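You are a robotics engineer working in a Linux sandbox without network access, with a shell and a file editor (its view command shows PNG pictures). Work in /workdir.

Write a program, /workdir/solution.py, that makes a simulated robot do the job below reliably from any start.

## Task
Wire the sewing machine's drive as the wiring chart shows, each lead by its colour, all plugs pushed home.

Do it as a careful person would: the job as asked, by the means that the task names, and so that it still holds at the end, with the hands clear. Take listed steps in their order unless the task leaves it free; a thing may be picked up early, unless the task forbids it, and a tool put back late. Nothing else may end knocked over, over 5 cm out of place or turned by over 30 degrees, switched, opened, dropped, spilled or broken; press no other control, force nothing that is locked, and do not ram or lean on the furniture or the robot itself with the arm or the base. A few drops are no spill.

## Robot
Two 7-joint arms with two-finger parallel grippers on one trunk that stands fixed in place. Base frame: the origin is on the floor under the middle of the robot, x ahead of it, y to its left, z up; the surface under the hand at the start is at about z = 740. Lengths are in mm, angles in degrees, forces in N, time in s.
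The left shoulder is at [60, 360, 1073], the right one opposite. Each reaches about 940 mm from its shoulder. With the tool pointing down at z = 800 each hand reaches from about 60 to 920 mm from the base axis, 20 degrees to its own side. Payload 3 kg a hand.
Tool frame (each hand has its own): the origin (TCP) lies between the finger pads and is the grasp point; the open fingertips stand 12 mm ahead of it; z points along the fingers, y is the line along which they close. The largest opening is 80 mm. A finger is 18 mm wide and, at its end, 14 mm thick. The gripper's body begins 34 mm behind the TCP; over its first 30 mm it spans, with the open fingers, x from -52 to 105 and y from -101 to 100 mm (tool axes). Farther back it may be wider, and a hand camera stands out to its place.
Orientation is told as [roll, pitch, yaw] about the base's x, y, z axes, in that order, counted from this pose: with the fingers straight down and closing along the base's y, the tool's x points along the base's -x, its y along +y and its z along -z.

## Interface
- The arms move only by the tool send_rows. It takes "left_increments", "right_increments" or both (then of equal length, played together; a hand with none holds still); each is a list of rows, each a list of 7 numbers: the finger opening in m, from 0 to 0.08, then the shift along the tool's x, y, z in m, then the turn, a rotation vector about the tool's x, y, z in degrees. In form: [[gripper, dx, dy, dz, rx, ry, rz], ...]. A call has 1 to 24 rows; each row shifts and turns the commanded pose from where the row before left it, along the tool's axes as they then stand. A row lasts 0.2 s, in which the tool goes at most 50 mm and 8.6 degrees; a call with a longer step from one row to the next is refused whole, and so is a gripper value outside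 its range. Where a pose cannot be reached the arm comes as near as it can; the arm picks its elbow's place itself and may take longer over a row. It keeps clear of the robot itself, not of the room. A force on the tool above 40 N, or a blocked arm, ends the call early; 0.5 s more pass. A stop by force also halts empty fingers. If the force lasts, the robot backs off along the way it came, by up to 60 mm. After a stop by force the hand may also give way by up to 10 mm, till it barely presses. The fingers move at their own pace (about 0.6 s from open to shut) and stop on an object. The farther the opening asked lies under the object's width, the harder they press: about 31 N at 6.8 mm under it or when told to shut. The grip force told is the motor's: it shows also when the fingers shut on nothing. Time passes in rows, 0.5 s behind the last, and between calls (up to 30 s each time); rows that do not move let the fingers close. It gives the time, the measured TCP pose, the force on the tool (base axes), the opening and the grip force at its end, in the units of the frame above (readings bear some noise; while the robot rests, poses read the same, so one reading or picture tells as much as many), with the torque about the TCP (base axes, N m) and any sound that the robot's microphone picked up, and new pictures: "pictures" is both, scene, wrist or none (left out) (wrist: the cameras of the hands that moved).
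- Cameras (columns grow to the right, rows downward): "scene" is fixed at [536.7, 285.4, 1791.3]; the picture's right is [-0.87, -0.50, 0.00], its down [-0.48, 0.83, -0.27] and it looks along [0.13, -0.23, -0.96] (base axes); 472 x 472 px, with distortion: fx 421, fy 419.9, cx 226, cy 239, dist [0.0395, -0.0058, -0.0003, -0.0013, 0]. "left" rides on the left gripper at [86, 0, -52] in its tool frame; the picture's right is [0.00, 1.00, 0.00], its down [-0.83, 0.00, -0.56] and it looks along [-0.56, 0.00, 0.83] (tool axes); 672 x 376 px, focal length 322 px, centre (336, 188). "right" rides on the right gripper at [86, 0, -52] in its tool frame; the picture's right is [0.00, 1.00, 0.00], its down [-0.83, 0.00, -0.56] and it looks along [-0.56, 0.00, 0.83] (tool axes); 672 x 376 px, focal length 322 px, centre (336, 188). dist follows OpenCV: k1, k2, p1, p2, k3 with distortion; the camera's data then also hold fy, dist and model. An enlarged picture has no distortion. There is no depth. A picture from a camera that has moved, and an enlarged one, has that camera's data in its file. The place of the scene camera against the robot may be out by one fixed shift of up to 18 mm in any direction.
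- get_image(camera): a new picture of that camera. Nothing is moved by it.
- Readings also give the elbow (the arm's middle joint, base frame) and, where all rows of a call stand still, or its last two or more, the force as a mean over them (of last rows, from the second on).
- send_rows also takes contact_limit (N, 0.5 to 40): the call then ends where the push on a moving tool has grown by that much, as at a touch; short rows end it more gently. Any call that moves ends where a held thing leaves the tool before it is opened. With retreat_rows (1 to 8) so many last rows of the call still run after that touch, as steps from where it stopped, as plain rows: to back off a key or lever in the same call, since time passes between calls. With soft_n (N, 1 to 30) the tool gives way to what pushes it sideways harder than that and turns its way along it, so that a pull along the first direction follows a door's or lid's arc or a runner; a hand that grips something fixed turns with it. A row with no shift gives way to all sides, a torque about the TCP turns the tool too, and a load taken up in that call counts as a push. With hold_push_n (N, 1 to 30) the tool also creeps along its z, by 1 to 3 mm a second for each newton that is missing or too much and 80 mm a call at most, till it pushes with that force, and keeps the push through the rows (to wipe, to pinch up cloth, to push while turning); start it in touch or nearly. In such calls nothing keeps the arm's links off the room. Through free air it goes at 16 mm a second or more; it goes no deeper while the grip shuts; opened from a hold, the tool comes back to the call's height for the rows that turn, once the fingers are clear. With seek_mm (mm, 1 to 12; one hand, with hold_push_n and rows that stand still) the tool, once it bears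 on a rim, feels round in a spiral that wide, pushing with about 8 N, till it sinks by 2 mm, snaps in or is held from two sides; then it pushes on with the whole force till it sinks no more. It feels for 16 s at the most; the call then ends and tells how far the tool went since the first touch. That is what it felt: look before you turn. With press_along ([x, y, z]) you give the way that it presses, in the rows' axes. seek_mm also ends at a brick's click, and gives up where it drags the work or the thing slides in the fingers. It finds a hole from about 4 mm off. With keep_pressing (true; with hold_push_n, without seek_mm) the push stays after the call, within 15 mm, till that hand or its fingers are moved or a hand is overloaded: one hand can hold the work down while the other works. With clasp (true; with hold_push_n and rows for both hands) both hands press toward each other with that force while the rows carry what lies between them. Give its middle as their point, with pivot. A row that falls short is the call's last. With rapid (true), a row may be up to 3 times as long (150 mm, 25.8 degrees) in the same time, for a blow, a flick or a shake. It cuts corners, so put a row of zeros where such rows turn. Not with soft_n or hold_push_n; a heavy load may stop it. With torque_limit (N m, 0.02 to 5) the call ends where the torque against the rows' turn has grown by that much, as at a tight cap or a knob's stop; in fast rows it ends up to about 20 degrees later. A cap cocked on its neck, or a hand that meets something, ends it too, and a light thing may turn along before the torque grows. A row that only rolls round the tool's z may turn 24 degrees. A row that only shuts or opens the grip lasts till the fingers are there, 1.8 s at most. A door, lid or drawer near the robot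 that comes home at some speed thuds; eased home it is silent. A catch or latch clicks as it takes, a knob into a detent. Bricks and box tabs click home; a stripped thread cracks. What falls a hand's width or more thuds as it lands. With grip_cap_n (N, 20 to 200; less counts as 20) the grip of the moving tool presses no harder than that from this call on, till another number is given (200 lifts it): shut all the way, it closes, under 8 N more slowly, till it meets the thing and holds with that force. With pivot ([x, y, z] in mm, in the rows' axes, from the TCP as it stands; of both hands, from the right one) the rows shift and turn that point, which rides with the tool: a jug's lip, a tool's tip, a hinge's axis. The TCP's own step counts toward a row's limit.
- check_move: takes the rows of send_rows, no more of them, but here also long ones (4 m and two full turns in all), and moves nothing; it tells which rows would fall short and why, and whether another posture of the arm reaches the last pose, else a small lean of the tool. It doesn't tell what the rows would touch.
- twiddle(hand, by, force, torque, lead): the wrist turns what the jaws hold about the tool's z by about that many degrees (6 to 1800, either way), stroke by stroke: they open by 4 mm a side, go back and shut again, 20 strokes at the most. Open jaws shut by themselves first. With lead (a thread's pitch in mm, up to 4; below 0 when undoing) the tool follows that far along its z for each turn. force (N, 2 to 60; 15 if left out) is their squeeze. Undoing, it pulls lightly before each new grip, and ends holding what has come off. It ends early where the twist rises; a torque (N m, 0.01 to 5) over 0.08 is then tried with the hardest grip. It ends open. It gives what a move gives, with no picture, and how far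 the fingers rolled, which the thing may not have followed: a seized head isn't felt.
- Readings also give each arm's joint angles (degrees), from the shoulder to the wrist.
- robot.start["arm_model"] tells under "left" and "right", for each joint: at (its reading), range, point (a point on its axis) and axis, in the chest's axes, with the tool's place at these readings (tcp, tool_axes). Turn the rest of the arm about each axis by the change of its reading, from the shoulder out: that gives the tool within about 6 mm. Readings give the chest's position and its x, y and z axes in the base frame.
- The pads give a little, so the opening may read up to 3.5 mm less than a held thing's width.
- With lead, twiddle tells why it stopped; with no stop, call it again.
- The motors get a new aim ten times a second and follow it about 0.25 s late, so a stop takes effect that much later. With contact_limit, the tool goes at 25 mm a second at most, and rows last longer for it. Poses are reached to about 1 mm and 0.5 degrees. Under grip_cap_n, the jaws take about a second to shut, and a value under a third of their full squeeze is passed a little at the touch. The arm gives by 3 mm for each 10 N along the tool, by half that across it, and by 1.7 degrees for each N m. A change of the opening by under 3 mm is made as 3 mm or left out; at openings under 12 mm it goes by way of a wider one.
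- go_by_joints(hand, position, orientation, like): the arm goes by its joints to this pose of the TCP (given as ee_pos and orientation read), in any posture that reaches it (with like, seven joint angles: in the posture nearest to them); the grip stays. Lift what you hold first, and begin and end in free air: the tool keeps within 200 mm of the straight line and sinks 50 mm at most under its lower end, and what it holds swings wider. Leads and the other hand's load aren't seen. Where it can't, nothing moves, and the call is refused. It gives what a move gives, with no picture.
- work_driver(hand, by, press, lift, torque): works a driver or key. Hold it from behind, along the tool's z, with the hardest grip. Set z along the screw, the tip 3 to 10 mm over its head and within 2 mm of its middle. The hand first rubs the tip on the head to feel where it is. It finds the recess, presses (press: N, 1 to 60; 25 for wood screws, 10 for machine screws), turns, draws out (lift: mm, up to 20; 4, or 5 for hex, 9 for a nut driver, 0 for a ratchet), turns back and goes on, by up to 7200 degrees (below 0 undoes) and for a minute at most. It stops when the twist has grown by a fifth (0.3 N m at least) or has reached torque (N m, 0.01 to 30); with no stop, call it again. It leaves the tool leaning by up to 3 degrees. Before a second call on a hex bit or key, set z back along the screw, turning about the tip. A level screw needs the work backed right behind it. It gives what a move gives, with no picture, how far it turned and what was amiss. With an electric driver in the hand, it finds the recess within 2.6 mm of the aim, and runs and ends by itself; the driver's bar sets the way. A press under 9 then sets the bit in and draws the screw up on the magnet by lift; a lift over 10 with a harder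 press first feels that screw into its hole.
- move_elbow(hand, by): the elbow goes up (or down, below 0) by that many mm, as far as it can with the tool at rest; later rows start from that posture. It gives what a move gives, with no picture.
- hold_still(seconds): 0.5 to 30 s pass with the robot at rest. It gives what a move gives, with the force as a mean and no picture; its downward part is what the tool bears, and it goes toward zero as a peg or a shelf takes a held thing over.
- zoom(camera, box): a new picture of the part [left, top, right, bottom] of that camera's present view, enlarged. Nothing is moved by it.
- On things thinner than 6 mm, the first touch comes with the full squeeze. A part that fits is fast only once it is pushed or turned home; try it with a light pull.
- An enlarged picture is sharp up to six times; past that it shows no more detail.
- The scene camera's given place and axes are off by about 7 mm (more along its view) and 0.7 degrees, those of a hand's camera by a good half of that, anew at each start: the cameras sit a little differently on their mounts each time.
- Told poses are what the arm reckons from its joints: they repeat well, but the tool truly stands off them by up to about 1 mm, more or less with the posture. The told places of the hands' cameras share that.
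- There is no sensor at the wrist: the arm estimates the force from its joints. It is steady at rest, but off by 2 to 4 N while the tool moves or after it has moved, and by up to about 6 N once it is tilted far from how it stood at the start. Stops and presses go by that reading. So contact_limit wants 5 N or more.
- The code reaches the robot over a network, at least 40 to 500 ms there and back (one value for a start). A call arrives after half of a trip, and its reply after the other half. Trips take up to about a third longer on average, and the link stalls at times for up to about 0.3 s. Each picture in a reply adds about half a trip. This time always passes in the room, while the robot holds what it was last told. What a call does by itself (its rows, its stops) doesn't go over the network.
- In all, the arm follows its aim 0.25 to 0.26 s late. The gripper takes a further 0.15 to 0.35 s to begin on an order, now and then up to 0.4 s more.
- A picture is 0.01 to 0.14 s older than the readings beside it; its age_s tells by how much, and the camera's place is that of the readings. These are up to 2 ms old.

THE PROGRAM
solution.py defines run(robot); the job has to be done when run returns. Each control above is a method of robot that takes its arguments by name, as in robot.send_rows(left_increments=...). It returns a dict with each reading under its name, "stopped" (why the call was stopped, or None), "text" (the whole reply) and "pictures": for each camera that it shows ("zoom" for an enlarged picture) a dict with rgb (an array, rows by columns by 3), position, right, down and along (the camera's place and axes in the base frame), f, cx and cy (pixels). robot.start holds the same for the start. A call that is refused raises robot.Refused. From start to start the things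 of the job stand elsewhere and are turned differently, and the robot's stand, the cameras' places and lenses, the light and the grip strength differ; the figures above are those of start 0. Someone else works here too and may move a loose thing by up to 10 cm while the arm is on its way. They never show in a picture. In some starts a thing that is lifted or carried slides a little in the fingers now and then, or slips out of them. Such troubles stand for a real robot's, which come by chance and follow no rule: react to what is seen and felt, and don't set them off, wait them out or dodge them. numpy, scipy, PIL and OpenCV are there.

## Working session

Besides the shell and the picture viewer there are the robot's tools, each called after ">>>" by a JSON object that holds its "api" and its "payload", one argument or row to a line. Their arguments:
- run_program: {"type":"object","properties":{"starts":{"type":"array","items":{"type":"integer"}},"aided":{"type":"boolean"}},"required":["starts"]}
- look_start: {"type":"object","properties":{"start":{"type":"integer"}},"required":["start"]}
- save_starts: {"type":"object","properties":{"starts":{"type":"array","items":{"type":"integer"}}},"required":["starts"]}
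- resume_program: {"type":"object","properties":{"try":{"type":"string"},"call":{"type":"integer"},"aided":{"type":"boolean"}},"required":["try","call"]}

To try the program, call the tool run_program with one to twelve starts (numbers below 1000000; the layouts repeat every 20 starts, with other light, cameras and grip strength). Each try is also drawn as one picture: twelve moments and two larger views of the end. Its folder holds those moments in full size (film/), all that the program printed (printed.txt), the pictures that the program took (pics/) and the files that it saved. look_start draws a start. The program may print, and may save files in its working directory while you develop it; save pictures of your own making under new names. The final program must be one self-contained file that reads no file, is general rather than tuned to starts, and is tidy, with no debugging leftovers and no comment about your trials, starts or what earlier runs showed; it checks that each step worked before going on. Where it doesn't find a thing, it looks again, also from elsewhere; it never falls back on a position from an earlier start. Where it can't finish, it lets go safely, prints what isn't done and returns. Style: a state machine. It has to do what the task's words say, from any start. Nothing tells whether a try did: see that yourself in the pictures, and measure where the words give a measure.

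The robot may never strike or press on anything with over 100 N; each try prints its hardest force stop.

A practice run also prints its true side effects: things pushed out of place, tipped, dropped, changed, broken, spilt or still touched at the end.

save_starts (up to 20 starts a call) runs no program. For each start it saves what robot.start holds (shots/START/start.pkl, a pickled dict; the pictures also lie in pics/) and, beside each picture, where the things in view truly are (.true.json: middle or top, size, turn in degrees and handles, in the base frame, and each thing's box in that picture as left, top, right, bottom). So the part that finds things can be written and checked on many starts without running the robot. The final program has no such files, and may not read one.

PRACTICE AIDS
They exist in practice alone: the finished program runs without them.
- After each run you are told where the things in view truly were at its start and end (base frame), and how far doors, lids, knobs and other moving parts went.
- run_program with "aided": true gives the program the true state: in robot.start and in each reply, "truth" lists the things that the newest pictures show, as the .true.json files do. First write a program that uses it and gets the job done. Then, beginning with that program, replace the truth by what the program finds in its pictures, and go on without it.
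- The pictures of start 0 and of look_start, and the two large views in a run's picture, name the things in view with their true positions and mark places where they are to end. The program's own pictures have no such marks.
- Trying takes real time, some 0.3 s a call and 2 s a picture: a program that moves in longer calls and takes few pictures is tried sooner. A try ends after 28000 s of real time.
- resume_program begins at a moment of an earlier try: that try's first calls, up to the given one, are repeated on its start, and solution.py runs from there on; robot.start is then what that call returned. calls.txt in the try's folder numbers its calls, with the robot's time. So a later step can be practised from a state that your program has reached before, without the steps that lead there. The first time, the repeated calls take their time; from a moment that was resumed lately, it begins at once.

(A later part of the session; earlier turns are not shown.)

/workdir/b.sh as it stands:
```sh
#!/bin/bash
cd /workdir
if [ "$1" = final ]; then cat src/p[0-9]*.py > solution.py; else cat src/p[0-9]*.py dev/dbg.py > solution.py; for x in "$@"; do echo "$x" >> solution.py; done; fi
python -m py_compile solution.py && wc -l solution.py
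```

```bash
cd /workdir && cat src/p6_job.py
```

```text
# ---- The state machine ----

HOVER = 60.0
MOST_TROUBLES, MOST_GRASPS = 30, 16
# A plug isn't home if it seems to stand this much farther out than its neighbours, or than when it had just gone in.
PROUD, CREPT = 2.5, 1.7
# Places of the camera before the units' faces, out from the control unit's middle and over the table, with the lean.
OUTLOOKS = [(185, 150, 370, -21), (170, 20, 290, -16), (170, 290, 290, -16), (290, 150, 300, 0)]
# Places of the camera for a first sight of the units: ahead of the robot and out to the hand's side.
STANDPOINTS = [(330, 60), (380, 0), (290, 130), (420, 90)]
COLOURS = {name: colour for colour, (_, *names) in CHART.items() for name in names}


@dataclass
class Plan:
    """What to do next: a grasp, and the socket for the plug, or None if it is only to be moved."""
    cost: float
    clutter: Clutter
    grasp: Grasp
    socket: str


class Job:
    """The state machine. Each state is a method that does one step, checks it and returns the next state."""

    def __init__(self, robot):
        self.robot = robot
        self.hand, self.other = Hand(robot, 'right'), Hand(robot, 'left')
        self.bench = None
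        self.sockets = {}
        self.checked, self.stuck, self.not_snapped = set(), set(), set()
        self.troubles = self.misses = 0
        self.tries = Counter()
        self.home_gaps, self.last_seen, self.has_seated = {}, {}, False
        self.overview = self.maps = self.plugs = None
        self.clutter = self.grasp = self.socket = self.over_plug = self.touch = None

    def run(self):
        """Goes from state to state until the last one is done."""
        state = self.survey
        while state is not None:
            try:
                state = state()
            except (Trouble, self.robot.Refused) as trouble:
                print(f'{state.__name__}: {trouble}')
                self.troubles += 1
                state = self.recover if self.troubles < MOST_TROUBLES else self.finish

    def vacant(self, colour):
        """The sockets that a lead has still to go into."""
        return [name for name in CHART[colour][1:] if not self.bench or name not in self.bench.seated]

    def leads(self, hand):
        """The colours of the leads that go to the units on a hand's side."""
        return [colour for colour, (_, _, unit) in CHART.items() if unit in UNIT_SOCKETS[hand.side]]

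    def to_wire(self, hand):
        """The leads that a hand has still to wire and has not given up."""
        if hand in self.stuck:
            return []
        return [colour for colour in self.leads(hand) if self.vacant(colour) and self.tries[colour] < MOST_GRASPS]

    def change_hands(self):
        """Gives the turn to the other hand if it has work, so that both sides are wired from the units outward."""
        hands = [self.other, self.hand]
        unchecked = [hand for hand in hands[::-1] if hand not in self.checked]
        busy = [hand for hand in hands if self.to_wire(hand)] or unchecked
        if not busy:
            return self.finish
        if busy[0] is self.other:
            self.hand.park()
            self.hand, self.other = hands
        self.misses, self.has_seated = 0, False
        if self.hand not in self.sockets:
            return self.survey
        return self.look if self.to_wire(self.hand) else self.check

    def survey(self):
        """Finds the sockets on this hand's side, and how its camera sits."""
        hand = self.hand
        ahead, out = STANDPOINTS[self.tries[hand] % len(STANDPOINTS)]
        self.tries[hand] += 1
        hand.aim_camera(np.array([ahead, out * hand.side, TABLE + 200]), 0, 25)
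        wide = hand.look()
        shift, _ = camera_shift(wide)
        middle, match = find_control_unit(wide.remounted(np.r_[shift, 0, 0, 0]))
        if match < 0.3:
            raise Trouble('the control unit is not seen')
        hand.bench = self.bench or Bench(middle)
        close = []
        for aside in (60, 210, 340):
            hand.aim_camera(middle + [-170, aside * hand.side, 55], 0, 30)
            close.append(hand.look())
        self.sockets[hand], hand.mount = locate_sockets(wide, close, shift, middle, hand.side)
        if self.bench is None:
            self.bench = hand.bench = Bench(np.mean([self.sockets[hand][number] for number in '123456'], 0))
        return self.look

    def look_down(self, outlook):
        """Takes a picture of the table from above, if the camera can get to that place."""
        before, out, height, lean = outlook
        place = np.array([self.bench.face - before, self.bench.middle + out * self.hand.side, TABLE + height])
        try:
            self.hand.aim_camera(place, 0, lean)
        except Trouble:
            return False
        self.overview = self.hand.look()
        self.maps = colour_maps(self.overview, self.bench.area)
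        return True

    def look(self):
        """Finds the loose plugs from above."""
        if 'pop' in self.hand.heard or any(not self.tries[name] for name in self.not_snapped):
            return self.check
        if not self.to_wire(self.hand):
            return self.change_hands
        if not self.look_down(OUTLOOKS[self.misses]):
            return self.look_elsewhere
        self.plugs = [plug for colour in filter(self.vacant, CHART) for plug in self.loose_plugs(colour)]
        if not self.misses:
            self.home_gaps = self.gaps() | self.home_gaps
        return self.follow_cords

    def look_elsewhere(self):
        """Goes on to the next place to look from; after the last one the other hand has its turn."""
        self.misses += 1
        if self.misses < len(OUTLOOKS):
            return self.look
        self.stuck.add(self.hand)
        return self.change_hands

    def follow_cords(self):
        """Seeks each missing plug at the end of its cord. A lead that has gone from the table hangs on the hand.

        A cord is to be tugged if it goes over the table's edge, or if its plug isn't seen from any place.
        """
        for colour in self.to_wire(self.hand):
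            ends = [plug for plug in self.plugs if plug.colour == colour]
            ends += [Plug(colour, x - BODY_END, y, 0.0, seated=True) for x, y, _ in self.anchors(colour)]
            cord = trace_cord(self.overview, self.maps[colour], self.bench.area, ends[0], 70) if len(ends) == 1 else []
            if len(cord) > 12:
                plug = plug_at_end(self.overview, self.maps, colour, cord)
                hangs = np.any(cord[-1, :2] < self.bench.area[0] + 12) and self.tries[colour] < 8
                if plug.match or hangs or self.misses == len(OUTLOOKS) - 1:
                    self.plugs.append(plug)
            elif self.tries[colour] and all(plug.seated for plug in ends) and not self.misses:
                self.tries['shed', colour] += 1
                if self.tries['shed', colour] <= 3:
                    return self.shed
        return self.choose

    def shed(self):
        """Tips the hand steeply to all sides over the table, so that a lead that hangs on it slides off."""
        hand = self.hand
        point = np.array([self.bench.face - 170, self.bench.middle + 190 * hand.side, TABLE + 125])
        hand.travel(point + 60 * Z, tool_axes(0, 20))
        for lean, tilt in (65, 0), (25, 55), (25, 0), (25, -55), (25, 0):
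            hand.line(point, turn(X, np.radians(tilt))[0] @ tool_axes(0, lean), contact_limit=15)
        return self.rise

    def choose(self):
        """Chooses a plug, with the way to take it."""
        plan = self.best_plan()
        if plan is None:
            return self.look_elsewhere
        if self.can_wait(plan):
            return self.change_hands
        self.clutter, self.grasp, self.socket, self.misses = plan.clutter, plan.grasp, plan.socket, 0
        return self.approach

    def can_wait(self, plan):
        """Whether the other hand should have a turn before this plug goes into the control unit."""
        waits = self.has_seated and self.to_wire(self.other) and self.bench.face - plan.grasp.plug.x > TOO_NEAR
        return waits and plan.socket and plan.socket.isdigit()

    def anchors(self, colour):
        """The sockets in which a lead is seated."""
        return [self.bench.seated[name] for name in CHART[colour][1:] if name in self.bench.seated]

    def loose_plugs(self, colour):
        """The plugs of a lead that the overview shows on the table; a faint match will do where one was just seen."""
        def is_loose(plug):
            pixel = self.overview.project(plug.middle)
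            apart = all(np.linalg.norm(seated - pixel) > 18 for seated in seated_pixels)
            known = any(np.linalg.norm(plug.middle - seen.middle) < 12 for seen in self.last_seen.get(colour, []))
            before_units = plug.placed(20 * X[None])[0, 0] < self.bench.face
            return apart and before_units and (known or plug.match > 0.45 - 0.06 * self.misses)

        seated_pixels = [self.overview.project(socket - 20 * X) for socket in self.anchors(colour)]
        found = find_plugs(self.overview, self.maps, self.bench.area, colour)
        plugs = list(filter(is_loose, found))[:len(self.vacant(colour))]
        if plugs and colour in self.leads(self.hand):
            self.last_seen[colour] = plugs
        return plugs

    def tasks(self):
        """The loose plugs on this hand's side, each with its rank and the socket that leaves its cord uncrossed.

        First each lead goes into its other unit, from the outermost inward, which keeps the cords off the loose plugs.
        Then they go into the control unit: those nearest to it first, and late if their loop would cover a loose plug.
        """
        sockets = self.sockets[self.hand]
        for colour in self.to_wire(self.hand):
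            _, number, unit = CHART[colour]
            pair = [plug for plug in self.plugs if plug.colour == colour]
            names = sorted(self.vacant(colour), key=lambda name: sockets[name][1])
            ahead = sum(heading(plug.yaw) for plug in pair)
            for plug, name in zip(sorted(pair, key=lambda plug: np.cross(ahead, plug.middle)[2]), names):
                room = self.bench.face - plug.x
                if len(names) == 2:
                    outward = UNIT_SOCKETS[self.hand.side].index(unit)
                    rank = 40 - 20 * outward + 80 * (name == number) + 45 * (len(pair) < 2)
                elif room < TOO_NEAR and name == number and self.other not in self.sockets:
                    rank, name = 50, None
                else:
                    loop = slack_loop(sockets[number], sockets[unit])
                    covered = sum(ramp(other.distance(loop).min(), 30, 8) for other in self.plugs if other is not plug)
                    rank = 55 + 30 * ramp(room, 60, 110) + room / 50 + 6 * covered
                yield rank if plug.match else min(rank, 45), plug, name

    def best_plan(self):
        """The plan with the lowest sum of rank and cost, if there is any."""
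        best = None
        for rank, plug, socket in sorted(self.tasks(), key=lambda task: task[0]):
            if best and rank > best.cost:
                break
            plan = self.plan(plug, socket)
            if not (plan and plan.socket):
                plan = self.make_room(plug) or plan
            if plan and (not best or rank + plan.cost < best.cost):
                best = replace(plan, cost=rank + plan.cost)
        return best

    def plan(self, plug, socket):
        """The best way to take a plug that the arm can reach; it keeps its socket only if it is held from behind."""
        clutter, best = Clutter(self.bench, self.overview, self.maps, self.plugs, plug), None
        for hold in ('behind', 'body', 'cord') if plug.match else ('cord',):
            grasp = next((grasp for grasp in clutter.grasps(hold)[::8] if self.hand.ease(*grasp.pose()) < 6), None)
            if grasp is not None:
                cost = grasp.cost + (4 if socket and hold != 'behind' else 0)
                if best is None or cost < best.cost:
                    best = Plan(cost, clutter, grasp, socket if hold == 'behind' else None)
                if grasp.cost < 5:
                    break
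        return best

    def make_room(self, plug):
        """A plan to move away the plug that hems one near the units in, if there is one."""
        face = self.bench.face
        if face - plug.x > FAR_ENOUGH or self.tries[plug.colour] > 4:
            return None
        places = [plug, replace(plug, x=face - FAR_ENOUGH)]
        for other in sorted(self.plugs, key=lambda other: -other.x):
            gaps = [other.distance(place.placed(place.body())).min() for place in places]
            if other.x < plug.x and (gaps[0] < 24 or gaps[1] < 8):
                plan = self.plan(other, None)
                if plan:
                    plan.clutter.reserved = places
                    return replace(plan, cost=plan.cost + 6)
        return None

    def above(self, grasp):
        """A pose over a grasp that keeps well off the units."""
        point, axes = grasp.pose(grasp.run_in)
        room = self.bench.face - (point + hand_outline(grasp.opening) @ axes.T)[:, 0].max()
        return point + HOVER * Z - max(0, 20 - room) * X, axes

    def approach(self):
        """Looks from close by whether the chosen plug still lies there, and centres the grasp on it."""
        hand, grasp, plug = self.hand, self.grasp, self.grasp.plug
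        seen_before = any(np.linalg.norm(earlier.plug.pose - plug.pose) < 5 for earlier in self.bench.failed)
        self.bench.failed.append(grasp)
        self.checked, self.stuck = set(), set()
        self.tries[plug.colour] += 1
        point, axes = self.above(grasp)
        hand.travel(point + 50 * Z, axes, onward=grasp.pose()[0])
        hand.opening = 1
        hand.line(point, axes, step=12)
        if grasp.hold != 'cord':
            view = hand.look()
            closer = fit_plug(view, colour_maps(view, plug.middle[:2] + [[-90], [90]]), plug)
            across = heading(grasp.yaw + 90)
            off = (closer.middle - plug.middle) @ across
            if closer.match > 0.3 and abs(off) < 4:
                self.grasp = replace(grasp, x=grasp.x + 0.7 * off * across[0], y=grasp.y + 0.7 * off * across[1])
            elif not seen_before:
                raise Trouble(f'the {plug.colour} plug is not where it was seen')
        return self.straddle

    def lower(self, point):
        """Comes straight down to a point, or to just over what is in the way, and tells how far off it stopped."""
        hand = self.hand
        if hand.tcp[2] > point[2] + 48:
            hand.feel(point + 45 * Z)
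        hand.line(point, step=3, contact_limit=8)
        short = np.linalg.norm(hand.tcp - point)
        if hand.stopped:
            hand.shift(0.8 * Z)
        return short

    def straddle(self):
        """Opens the fingers only just above the plug, so that no cord that hangs there gets between them."""
        grasp = self.grasp
        self.hand.feel(grasp.pose(grasp.run_in)[0] + (BODY_SIZES[grasp.plug.kind][1] + 5) * Z)
        self.hand.grip(grasp.opening)
        return self.take

    def take(self):
        """Lowers the fingers round the plug and shuts them."""
        hand, grasp, plug = self.hand, self.grasp, self.grasp.plug
        over = 3.5 if grasp.run_in < 0 else 0
        short = over + self.lower(grasp.pose(grasp.run_in)[0] + over * Z)
        if grasp.run_in and short < 7:
            hand.line(grasp.pose()[0] + max(0.5, short) * Z, step=3, contact_limit=8)
            short = self.lower(grasp.pose()[0])
        if short > 4.5:
            raise Trouble(f'the fingers met something at the {plug.colour} plug')
        hand.shut(plug.width if grasp.hold != 'cord' else 8)
        if hand.width < 1.0:
            raise Trouble(f'the fingers missed the {plug.colour} plug')
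        if hand.width < 7:
            return self.tug
        self.over_plug = hand.tcp[2] - plug.middle[2]
        if self.socket and self.held_squarely():
            return self.carry
        on_its_side = plug.kind == 'flat' and abs(hand.width - FLAT_THICKNESS + 0.7) < 1.3
        return self.hold_out if self.socket and on_its_side else self.move_aside

    def hold_out(self):
        """Holds a flat plug that lay on its side out to the other hand."""
        hand, bench = self.hand, self.bench
        hand.feel(hand.aim[0] + [-3, 0, 40])
        hand.feel(np.r_[min(hand.tcp[0], bench.face - 140), hand.tcp[1], TABLE + 100])
        meeting = np.array([bench.face - 175, bench.middle + 130 * hand.side, TABLE + 150])
        hand.feel(meeting, tool_axes(-90 * hand.side, self.grasp.lean))
        if hand.width < FLAT_THICKNESS - 2:
            raise Trouble(f'the {self.grasp.plug.colour} plug has slipped')
        return self.turn_over

    def turn_over(self):
        """The other hand takes the plug by its front, gives it a quarter turn between the opened fingers and leaves."""
        hand, other, plug = self.hand, self.other, self.grasp.plug
        ahead, higher = -hand.side * Y, (plug.width - FLAT_THICKNESS) / 2
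        front = hand.tcp + (HOLD_BACK + BODY_END + 6.5) * ahead + (higher - self.over_plug) * Z
        axes, other.bench = tool_axes(-90 * hand.side, -89), self.bench
        try:
            other.travel(front + 90 * ahead, axes, onward=front)
            other.grip(32)
            other.feel(front)
            other.shut(FLAT_THICKNESS)
            turned = [end for end in turn(Y, np.radians([-90, 90])) @ axes if other.can_reach(front, end)]
            if other.width < 5 or not turned:
                raise Trouble(f'the {other.name} hand cannot turn the {plug.colour} plug over')
            hand.grip(50)
            hand.shift(higher * Z)
            other.line(front, turned[0])
            hand.shut(plug.width)
        finally:
            other.grip(32)
            other.shift(90 * ahead, contact_limit=15)
            other.park()
        if not self.held_squarely():
            raise Trouble(f'the {plug.colour} plug has not been turned over')
        return self.carry

    def held_squarely(self):
        """Whether the fingers stand as far apart as the plug is wide."""
        return abs(self.hand.width - self.grasp.plug.width + 0.9) < 1.4

    def new_place(self):
        """The grasp, moved to where the plug is best laid down."""
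        hand, grasp, anchors = self.hand, self.grasp, self.anchors(self.grasp.plug.colour)
        if hand.width < 7:
            spots = self.clutter.tugs(grasp, anchors)
        else:
            spots = self.clutter.spots(grasp, hand.width < grasp.plug.width + 2, anchors)
        spots.append(replace(grasp, x=max(grasp.x - 40, self.bench.face - 200), run_in=0))
        return next((spot for spot in spots if hand.ease(*spot.pose()) < 6), replace(grasp, run_in=0))

    def move_aside(self):
        """Takes the plug, just above the table, to where the hand has room to take it from behind."""
        hand, self.grasp = self.hand, self.new_place()
        point, axes = self.grasp.pose()
        lift = 10 if np.linalg.norm(point - hand.tcp) < 60 else 22
        hand.feel(hand.aim[0] + lift * Z)
        hand.feel(point + lift * Z, axes)
        return self.put_down

    def tug(self):
        """Draws the held cord in an arch, so that it clears its neighbours and a hanging plug comes up."""
        hand, self.grasp = self.hand, self.new_place()
        point, axes = self.grasp.pose()
        hand.feel(hand.aim[0] + 28 * Z)
        hand.feel(np.r_[point[0], hand.aim[0][1], point[2] + 40 + min(self.grasp.plug.unseen, 170)], axes)
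        hand.feel(point + 22 * Z)
        return self.put_down

    def put_down(self):
        """Lays the held plug on the table and lets it go."""
        self.lower(self.grasp.pose()[0] + 0.5 * Z)
        self.hand.grip(min(80, self.hand.width + 9))
        return self.rise

    def rise(self):
        """Takes the empty hand up slowly and stands its fingers upright, so that a caught cord slides off."""
        hand = self.hand
        yaw = np.degrees(np.arctan2(-hand.axes[0, 1], hand.axes[1, 1]))
        try:
            if hand.tcp[2] < TABLE + 70:
                hand.feel(hand.aim[0] + [-3, 0, 36])
            hand.opening = 40
            clear = np.r_[min(hand.tcp[0], self.bench.face - 125), hand.tcp[1], hand.tcp[2] + 20]
            hand.feel(clear, tool_axes(yaw, 0))
            hand.feel(np.r_[clear[:2], TABLE + 240])
        except Trouble:
            return self.unhook
        self.socket = None
        return self.look

    def unhook(self):
        """Slackens the cord that holds the hand down, and swings the fingers to all sides to shed it."""
        hand = self.hand
        self.tries['unhook'] += 1
        if self.tries['unhook'] > 16:
            return self.finish
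        aside = (-40, 0, 40, -90)[self.tries['unhook'] % 4] * hand.side
        hand.grip((70, 40, 20)[self.tries['unhook'] % 3])
        low = np.r_[min(hand.tcp[0], self.bench.face - 115), hand.tcp[1] + aside, max(hand.tcp[2] - 60, TABLE + 75)]
        for yaw, lean, tilt in (0, 0, 0), (30, -10, 20), (-30, -10, -20), (0, -20, 0):
            hand.line(low, turn(heading(yaw), np.radians(tilt))[0] @ tool_axes(yaw, lean), step=6, contact_limit=8)
        hand.shift(40 * Z, step=6, contact_limit=8)
        return self.rise

    def before_socket(self):
        """Where the TCP stands with the held plug's tip 12 mm in front of its socket."""
        plug = self.grasp.plug
        back = HOLD_BACK + BODY_END + TIP_LENGTHS[plug.kind] + 12
        return self.sockets[self.hand][self.socket] + [-back, 0, self.over_plug]

    def carry(self):
        """Brings the plug before its socket, turning it well away from the units, and higher if its cord has caught."""
        hand, face = self.hand, self.bench.face
        height = (25, 110, 25, 170)[self.tries['carry', self.socket] % 4]
        self.tries['carry', self.socket] += 1
        before, axes = self.before_socket() + 8 * Z, tool_axes(0, self.grasp.lean)
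        hand.feel(hand.aim[0] + [-3, 0, 40])
        hand.feel(np.r_[min(hand.tcp[0], face - 140), hand.tcp[1], before[2] + height])
        hand.feel(before + [-35, 0, height], axes)
        if height > 25:
            hand.feel(before + [-35, 0, 25])
        with suppress(Trouble):
            hand.travel(*hand.aim, slack=35, onward=before + [25, 0, -8])
        hand.feel(before + [-3, 0, 14])
        hand.feel(before)
        if not self.held_squarely():
            raise Trouble(f'the {self.grasp.plug.colour} plug has slipped')
        return self.touch_face

    def touch_face(self):
        """Touches the unit just above the socket, which tells how far the tip stands out of the fingers."""
        hand, before = self.hand, self.before_socket()
        hand.push(5, speed=1.0)
        touched, self.touch = bool(hand.stopped), np.r_[hand.tcp[0], before[1:]]
        if not touched or self.bench.face - hand.tcp[0] < TIP_LENGTHS[self.grasp.plug.kind] + 15:
            return self.take_back
        hand.shift(-5 * X)
        hand.line(self.touch - 5 * X, step=4)
        hand.shift(2.5 * X)
        hand.rest = hand.force
        return self.enter

    def depth(self):
        """How far the held plug's tip has gone past the unit's face."""
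        return self.hand.tcp[0] - self.touch[0]

    def enter(self):
        """Brings the tip into the socket, feeling round for it if it bears on the rim."""
        hand = self.hand
        hand.heard.discard('snap')
        hand.push(8, speed=0.8)
        if self.depth() > 1.8:
            return self.push_home if self.depth() < 17 else self.take_back
        hand.seek(14)
        enough = 4.2 if self.tries['carry', self.socket] % 3 else 1.8
        return self.push_home if enough < self.depth() < 17 else self.take_back

    def push_home(self):
        """Presses the plug home, and lets it go."""
        hand = self.hand
        hand.press(28, self.bench.face - 17)
        hand.grip(self.grasp.plug.width + 6)
        self.bench.seated[self.socket] = self.sockets[hand][self.socket]
        self.bench.failed.clear()
        self.has_seated = True
        return self.rise if 'snap' in hand.heard else self.push_from_behind

    def take_back(self):
        """Draws a plug that will not go in away from its socket, to lay it down and take it anew."""
        hand, self.grasp = self.hand, self.new_place()
        point, axes = self.grasp.pose()
        hand.shift(-15 * X, step=4)
        hand.feel(hand.aim[0] + [-30, 0, 30])
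        hand.feel(np.r_[min(point[0], self.bench.face - 140), point[1], hand.aim[0][2]], axes)
        hand.feel(*self.above(self.grasp))
        self.socket = None
        return self.put_down

    def push_from_behind(self):
        """Pushes on the back of the plug's body, with the fingers either side of its sleeve."""
        hand, axes = self.hand, tool_axes(0, LEAN)
        home = self.sockets[hand][self.socket] + [-2 * BODY_END - 13.8, 0, 5]
        hand.feel(home - 11 * X, axes)
        hand.grip(8.5)
        hand.shift(2 * X)
        hand.rest = hand.force
        hand.press(32, home[0] + 4)
        hand.grip(20)
        if 'snap' in hand.heard:
            self.not_snapped.discard(self.socket)
        elif not self.tries[self.socket]:
            self.not_snapped.add(self.socket)
        return self.rise

    def gaps(self):
        """How far each plug that the overview shows in a socket on this hand's side seems to stand proud."""
        sockets = self.sockets[self.hand]
        plugs = {name: fit_seated(self.overview, self.maps, COLOURS[name], sockets[name]) for name in self.own_seated()}
        return {name: sockets[name][0] - BODY_END - plug.x for name, plug in plugs.items() if plug.match > 0.25}

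    def own_seated(self):
        """The sockets that this hand has filled."""
        return [name for name in self.bench.seated if COLOURS[name] in self.leads(self.hand)]

    def check(self):
        """Looks, from several places if in doubt, whether the plugs on this hand's side are there and still sit home."""
        self.hand.heard.discard('pop')
        gaps, crept = dict.fromkeys(self.own_seated(), np.inf), set()
        for outlook in OUTLOOKS[:3]:
            if any(gap > PROUD for gap in gaps.values()) and self.look_down(outlook):
                seen = self.gaps()
                common = max(0, np.median([0, *seen.values()]))
                for name, gap in seen.items():
                    gaps[name] = min(gaps[name], gap - common)
                    if outlook is OUTLOOKS[0] and gap > self.home_gaps.get(name, gap) + CREPT:
                        crept.add(name)
        for name, gap in gaps.items():
            if gap == np.inf:
                del self.bench.seated[name]
                self.not_snapped.discard(name)
        for name, gap in gaps.items():
            if gap < np.inf and (gap > PROUD or name in crept | self.not_snapped) and self.tries[name] < 2:
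                self.tries[name] += 1
                self.socket = name
                return self.reach_behind
        self.checked.add(self.hand)
        return self.look

    def reach_behind(self):
        """Comes down behind a plug that stands proud, with the fingers either side of its cord."""
        hand = self.hand
        hand.travel(self.sockets[hand][self.socket] + [-56, 0, 60], tool_axes(0, LEAN))
        hand.grip(24)
        hand.heard.discard('snap')
        return self.push_from_behind

    def let_go(self):
        """Lays down whatever is held."""
        hand = self.hand
        self.socket = None
        if hand.opening == 0 and hand.width > 1:
            hand.line(np.r_[min(hand.tcp[0], self.bench.face - 110), hand.aim[0][1:]], step=5, contact_limit=8)
            hand.line(np.r_[hand.aim[0][:2], TABLE + 17], step=5, contact_limit=8)
        if hand.opening < 12:
            hand.grip(min(80, hand.width + 9))

    def recover(self):
        """Gets the hand empty and clear after a step has failed."""
        if self.hand not in self.sockets:
            return self.survey
        self.let_go()
        if self.hand.tcp[2] < TABLE + 230:
            return self.rise
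        self.hand.line(np.r_[self.bench.face - 200, self.hand.tcp[1], TABLE + 290], step=20, contact_limit=10)
        return self.look

    def finish(self):
        """Leaves the hand empty and clear, and tells what is not done."""
        try:
            self.let_go()
            self.hand.shift(max(0, TABLE + 240 - self.hand.tcp[2]) * Z, contact_limit=15)
            self.hand.park()
        except (Trouble, self.robot.Refused) as trouble:
            print(f'finish: {trouble}')
        for colour in CHART:
            for name in self.vacant(colour):
                print(f'not done: the {colour} lead is not in the socket {name}')
        for name in self.not_snapped:
            print(f'not done: the plug in the socket {name} has not snapped home')


def run(robot):
    Job(robot).run()
```

```bash
cd /workdir && cat src/p0_head.py src/p2_hand.py
```

```text
"""Wires the sewing machine's drive: every lead from the control unit to the unit that the chart names.

The class Job is the state machine. Each hand serves the units on its own side and works by its own camera:

    survey -> look -> follow_cords -> choose -> approach -> straddle -> take
    take -> carry -> touch_face -> enter -> push_home -> rise -> look      a plug that is held squarely from behind
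    take -> hold_out -> turn_over -> carry                                 a flat plug that lay on its side
    take -> move_aside or tug -> put_down -> rise -> look                  a plug that has first to be laid better
    look -> change_hands -> check -> finish                                when no plug is left

A step that fails raises Trouble, which leads by recover to a new look.
Lengths are in mm, angles in degrees and forces in N, in the base frame unless told otherwise.
"""
import itertools
import math
from collections import Counter
from contextlib import suppress
from dataclasses import dataclass, replace

import cv2
import numpy as np
from scipy.ndimage import percentile_filter
from scipy.optimize import least_squares
from scipy.spatial.transform import Rotation as Rot

# The wiring chart: each lead's colour, its kind of plug, and its sockets on the control unit and on the other unit.
CHART = {
    'yellow': ('flat', '1', 'encoder'),
    'red': ('thick', '2', 'power'),
    'green': ('flat', '3', 'treadle'),
    'black': ('thin', '4', 'lifter'),
    'blue': ('flat', '5', 'panel'),
    'white': ('thin', '6', 'lamp'),
}
SOCKET_KINDS = {name: kind for kind, *names in CHART.values() for name in names}
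# The other units' sockets from the control unit outward, to its left (1) and to its right (-1).
UNIT_SOCKETS = {1: ('encoder', 'power', 'treadle'), -1: ('panel', 'lifter', 'lamp')}

TABLE = 740.0
TABLE_BOX = (np.array([-1e4, -1e4, 0]), np.array([1e4, 1e4, TABLE]))
SOCKET_HEIGHT = 34.0
X, Y, Z = np.eye(3)
FINGERS_DOWN = np.diag([-1.0, 1.0, -1.0])
CAMERA_IN_TOOL = np.array([86.0, 0.0, -52.0])


class Trouble(Exception):
    """A step could not be done."""


def tool_axes(yaw, lean):
    """The tool's axes with the fingers leaning from straight down toward the direction yaw."""
    return Rot.from_euler('yz', [-lean, yaw], degrees=True).as_matrix() @ FINGERS_DOWN


def heading(yaw):
    """The level unit vector in the direction yaw."""
    return np.array([math.cos(math.radians(yaw)), math.sin(math.radians(yaw)), 0.0])


def wrap(angle):
    """The same angle between -180 and 180."""
    return (angle + 180) % 360 - 180


def grid(*ranges):
    """All combinations of some values, one in each row."""
    return np.array(list(itertools.product(*ranges)), float)


@dataclass
class View:
    """A picture with its camera; the columns of axes are the picture's right, down and along."""
    rgb: np.ndarray
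    place: np.ndarray
    axes: np.ndarray
    focal: float
    centre: np.ndarray

    def project(self, points):
        """The pixels at which points are seen."""
        local = (points - self.place) @ self.axes
        return self.centre + self.focal * local[..., :2] / np.maximum(local[..., 2:], 1.0)

    def sample(self, image, points):
        """The image's values at a two-dimensional array of points; nan outside the picture."""
        return sample(image, self.project(points))

    def remounted(self, mount):
        """The same picture with its camera shifted and turned in its own axes."""
        return replace(self, place=self.place + self.axes @ mount[:3],
                       axes=self.axes @ Rot.from_rotvec(mount[3:], degrees=True).as_matrix())


def sample(image, pixels):
    """The image's values at a two-dimensional array of pixels; nan outside it."""
    return cv2.remap(image, pixels.astype(np.float32), None, cv2.INTER_LINEAR, borderValue=(np.nan,) * 4)


def hand_outline(opening):
    """Points on the hand's fingers, body, rear box and camera, in the tool's axes."""
    finger = np.vstack([grid([-9, 9], opening / 2 + np.array([0, 0.5, 1]) * thickness, [z])
                        for z, thickness in ((12, 15), (0, 17), (-12, 21), (-24, 26))])
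    return np.vstack([
        finger, finger * [1, -1, 1],
        grid([-13, 0, 13], np.linspace(-101, 101, 13), [-34]),
        grid([-22, 22], np.linspace(-101, 101, 13), [-46]),
        grid([-32, 32], np.linspace(-101, 101, 5), [-100]),
        grid([-52], [-17, 17], [-45, -88]),
        grid([91], [-22, -11, 0, 11, 22], [-47]),
        grid([108], [-22, -11, 0, 11, 22], [-70])])


def clearance(points, boxes):
    """How far points stand outside the nearest of some boxes, each given by two corners."""
    return np.min([np.maximum(low - points, points - high).max(-1) for low, high in boxes], 0)


# The force that bends the arm back by a millimetre as it pushes toward the units.
STIFFNESS = 3.3


class Hand:
    """One arm with its gripper and its camera."""

    def __init__(self, robot, name):
        self.robot, self.name = robot, name
        self.side = 1 if name == 'left' else -1
        self.arm = Arm(robot.start, name)
        self.opening = 80.0
        self.mount = np.zeros(6)
        self.bench = None
        self.heard = set()
        self.read(robot.start)
        self.rest = self.force

    def read(self, reply, aim=None):
        """Takes the readings of a reply and tells whether the hand got to its aim, from which further rows count."""
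        self.tcp = np.array(reply[self.name + '_ee_pos'])
        self.axes = Rot.from_euler('xyz', reply[self.name + '_orientation'], degrees=True).as_matrix() @ FINGERS_DOWN
        self.joints = np.array(reply[self.name + '_joint angles'])
        self.width, self.force = reply[self.name + '_grip_width'], np.array(reply[self.name + '_ft_force'])
        self.stopped = reply['stopped'] or ''
        self.heard |= set(reply['text'].partition('heard:')[2].partition('\n')[0].replace(',', ' ').split())
        miss = np.inf if aim is None or self.stopped else np.linalg.norm(aim[0] - self.tcp)
        self.aim = aim if miss < 14 else (self.tcp, self.axes)
        return miss < 2.5

    def rows(self, point, axes, step):
        """The arguments for a straight move from the present aim."""
        start, first = self.aim
        spin = Rot.from_matrix(first.T @ axes).as_rotvec(degrees=True)
        count = min(24, math.ceil(max(np.linalg.norm(point - start) / step, np.linalg.norm(spin) / 6, 1)))
        on_the_way = first @ Rot.from_rotvec(np.outer(np.arange(count) / count, spin), degrees=True).as_matrix()
        rows = [[self.opening / 1000, *((point - start) @ now / count / 1000), *(spin / count)] for now in on_the_way]
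        return {self.name + '_increments': np.array(rows).tolist()}

    def line(self, point, axes=None, step=30.0, **options):
        """Goes straight to a pose near by, and tells whether it got there."""
        axes = self.aim[1] if axes is None else axes
        return self.read(self.robot.send_rows(**self.rows(point, axes, step), **options), (point, axes))

    def shift(self, by, **options):
        """Goes straight on from the present aim."""
        return self.line(self.aim[0] + by, **options)

    def grip(self, opening):
        """Sets the fingers' opening."""
        self.opening = opening
        self.shift(np.zeros(3))

    def shut(self, width):
        """Shuts the fingers slowly down to the width of what they should meet, and then with all their force."""
        self.opening = 0
        for _ in range(4):
            openings = [*np.arange(self.width - 4, width - 4, -4.0).tolist(), 0]
            rows = [[opening / 1000, 0, 0, 0, 0, 0, 0] for opening in openings]
            self.read(self.robot.send_rows(**{self.name + '_increments': rows}), self.aim)
            if 'left the tool' not in self.stopped:
                break
        if self.stopped:
            raise Trouble(f'the {self.name} fingers were stopped as they shut')

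    def can_reach(self, point, axes):
        """Whether the arm can follow a straight move to a pose."""
        return 'fall short' not in self.robot.check_move(**self.rows(point, axes, 20))['text']

    def feel(self, point, axes=None):
        """Goes slowly to a pose where nothing should be in the way, and no cord should hold the hand back."""
        axes = self.aim[1] if axes is None else axes
        if not self.can_reach(point, axes):
            self.shift(max(0, TABLE + 60 - self.tcp[2]) * Z, step=5, contact_limit=10)
            self.travel(np.maximum(point, [-np.inf, -np.inf, TABLE + 60]), axes, slack=35)
        for step, limit in (20, 10), (3, 7):
            if self.line(point, axes, step, contact_limit=limit):
                return
            self.aim = self.tcp, self.axes
        raise Trouble(f'the {self.name} hand is held up at {np.round(self.tcp)}')

    def push(self, force, speed):
        """Goes toward the units until the push has grown by a force, and eases off there."""
        self.line(np.r_[self.aim[0][0] + 24 * speed, self.tcp[1:]], step=speed, contact_limit=force)

    def press(self, force, farthest):
        """Presses toward the units, giving way sideways, and wiggling once the force is reached.

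        A plug snaps a little short of its seat, so after a snap the push goes on till it is harder than any before it.
        """
        wiggles, hardest = [Z, -Z, -Z, Z, Y, -Y, -Y, Y], 12
        for _ in range(26):
            load, snapped = self.force - self.rest, 'snap' in self.heard
            if snapped:
                force, farthest = min(force, hardest + 8), min(farthest, self.tcp[0] + 4)
            else:
                hardest = max(hardest, -load[0])
            ahead = np.clip((force + load[0]) / STIFFNESS, -1, 2.5)
            if self.tcp[0] > farthest or not wiggles or (snapped and ahead <= 0.6):
                break
            self.shift(ahead * X + (np.clip(load / 6, -1, 1) * (Y + Z) if ahead > 0.6 else 1.2 * wiggles.pop(0)))
            if self.stopped:
                return
        self.shift(min(0, (self.force - self.rest)[0] + 5) / STIFFNESS * X)

    def seek(self, force):
        """Feels round for a hole in the units' faces and presses into it."""
        still = {self.name + '_increments': [[self.opening / 1000, 0, 0, 0, 0, 0, 0]] * 6}
        self.read(self.robot.send_rows(**still, hold_push_n=force, press_along=(X @ self.aim[1]).tolist(), seek_mm=4))
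        if not self.stopped:
            self.push(2, speed=0.4)

    def look(self):
        """A new picture, with the camera as it truly sits."""
        shot = self.robot.get_image(camera=self.name)['pictures'][self.name]
        axes = Rot.from_matrix(np.array([shot['right'], shot['down'], shot['along']]).T).as_matrix()
        view = View(shot['rgb'], np.array(shot['position']), axes, shot['f'], np.array([shot['cx'], shot['cy']]))
        return view.remounted(self.mount)

    def strain(self, q):
        """How awkward postures are: near joint limits, with the elbow low or inward, or twisted."""
        margin = np.minimum(q - self.arm.range[:, 0], self.arm.range[:, 1] - q)
        elbow = self.arm.forward(q)[2][:, 3]
        return (np.sum(3 * np.exp(-margin / 4), 1) + (np.maximum(0, 1250 - elbow[:, 2]) / 120) ** 2
                + (np.maximum(0, 170 - self.side * elbow[:, 1]) / 80) ** 2
                + np.abs(q[:, 4]) / 120 + 5 * (np.abs(q[:, 2]) > 115))

    def ease(self, point, axes):
        """The strain of the best posture for a pose."""
        options = self.arm.postures(point, axes)
        return self.strain(options).min() if len(options) else np.inf

    def route(self, first, last, slack, arch=0.0, depth=2):
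        """Postures that lead on to the last one with the TCP within slack of a straight or arched way."""
        share = np.linspace(0, 1, 13)[:, None]
        tcp, axes, _ = self.arm.forward(first + share * (last - first))
        straight = tcp[0] + share * (tcp[-1] - tcp[0])
        if depth and (arch or np.linalg.norm(tcp - straight, axis=1).max() > slack):
            options = self.arm.postures(straight[6] + arch * (Z - X / 2), axes[6])
            if len(options):
                via = options[np.argmin(self.strain(options) + np.linalg.norm(options - (first + last) / 2, axis=1) / 15)]
                return self.route(first, via, slack, 0, depth - 1) + self.route(via, last, slack, 0, depth - 1)
        return [last]

    def is_clear(self, way, reach):
        """Whether hand and wrist stay clear on a way, and the TCP and the camera within reach of straight lines."""
        q = np.vstack([np.linspace(a, b, 20) for a, b in zip(way, way[1:])])
        tcp, axes, joints = self.arm.forward(q)
        outline = tcp[:, None] + hand_outline(self.opening) @ axes.transpose(0, 2, 1)
        obstacles = self.bench.obstacles() if self.bench else [TABLE_BOX]
        room = np.minimum(clearance(outline, obstacles).min(1), clearance(joints[:, 3:], obstacles[:4]).min(1) - 70)
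        ends = np.stack([tcp, tcp + axes @ CAMERA_IN_TOOL], 1)
        stray = np.linalg.norm(ends[:, None] - np.linspace(ends[0], ends[-1], 30), axis=3).min(1).max()
        low_enough = tcp[:, 2].min() > min(tcp[0, 2], tcp[-1, 2], TABLE + 100) - 12
        return room.min() > min(20, room[0] - 3, room[-1] - 3) and stray < reach and low_enough

    def ways(self, point, axes, slack, onward):
        """Clear ways to a pose, as lists of postures, the best first."""
        goals = self.arm.postures(point, axes)
        later = self.arm.postures(onward, axes) if onward is not None else []
        if not len(goals):
            return
        cost = self.strain(goals) + np.linalg.norm(goals - self.joints, axis=1) / 200
        if len(later):
            cost += np.min(self.strain(later) + np.linalg.norm(goals[:, None] - later, axis=2) / 15, 1)
        distinct = []
        for index in np.argsort(cost):
            if all(np.linalg.norm(goals[index] - goals[other]) > 40 for other in distinct):
                distinct.append(index)
        for index, arch in sorted(itertools.product(distinct[:12], (0, 40, 100)), key=lambda c: cost[c[0]] + c[1] / 80):
            way = self.route(self.joints, goals[index], slack, arch)
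            if self.is_clear([self.joints] + way, 2 * slack + 1.2 * arch):
                yield way

    def hop(self, point, axes, posture):
        """Goes by the joints to a pose, and tells whether it got there."""
        angles = Rot.from_matrix(axes @ FINGERS_DOWN).as_euler('xyz', degrees=True)
        reply = self.robot.go_by_joints(hand=self.name, position=point.tolist(), orientation=angles.tolist(),
                                        like=posture.tolist())
        return self.read(reply, (point, axes))

    def travel(self, point, axes, slack=70.0, onward=None):
        """Goes through free air to a pose, in a posture that leaves room to move on from there, or to a given point."""
        for attempt in range(4):
            way = next(itertools.islice(self.ways(point, axes, slack, onward), attempt, None), None)
            if way is None:
                break
            tcps, frames, _ = self.arm.forward(np.array(way))
            tcps[-1], frames[-1] = point, axes
            try:
                if all(self.hop(*stage) for stage in zip(tcps, frames, way)):
                    return
            except self.robot.Refused:
                continue
            if self.stopped:
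                break
        raise Trouble(f'the {self.name} hand has no free way to {np.round(point)}')

    def aim_camera(self, place, yaw, lean):
        """Takes the camera to a place."""
        axes = tool_axes(yaw, lean)
        self.travel(place - axes @ CAMERA_IN_TOOL, axes)

    def park(self):
        """Takes the hand up and out of the other one's way."""
        self.travel(np.array([350.0, 480.0 * self.side, TABLE + 340]), FINGERS_DOWN)
```

```bash
cd /workdir && grep -H "passed its limit" runs/0{3,4,5}*/calls.txt runs/0{3,4,5}*/log.txt 2>/dev/null | sed -E 's/^(runs\/[^/]*)\/([a-z]*).txt:(.{0,75}).*(w [0-9.]+ [0-9.]+).*limit at ([0-9]+) N.*/\1 \5 \4 \3/' | sort -k2 -n -r | head -40 | cut -c1-170
```

```text
runs/052_start119 66 w 16.2 41.9  937.2 c555     send r  [580.8, -148.8, 755.8] [0.1, -30.0, 136.1] F [0.1, 
runs/043_start59 60 w 8.1 2.0  979.9 c597     send l  [698.0, 108.6, 778.8] [-0.1, -29.1, 0.1] F [1.8, 2.
runs/043_start53 43 w 16.2 31.4  299.1 c171     send r  [673.4, -246.6, 780.7] [-0.2, -30.9, 0.1] F [0.2, -
runs/052_start119 40 w 9.0 0.1 1246.4 c742     send r  [703.4, -47.6, 779.9] [0.0, -30.2, 0.3] F [-4.3, -0
runs/042_start46 40 w 22.9 0.1  667.8 c391     send l {'contact_limit': 8} [503.7, 47.0, 755.4] [0.0, -30.
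```

```bash
cd /workdir && ./b.sh final && cp solution.py v/solution_053.py && cp -r src v/src053 && tail -5 solution.py && python -m pyflakes solution.py; awk 'length>125' solution.py | wc -l
```

```text
1594 solution.py

def run(robot):
    Job(robot).run()
0
python3.13: No module named pyflakes
```

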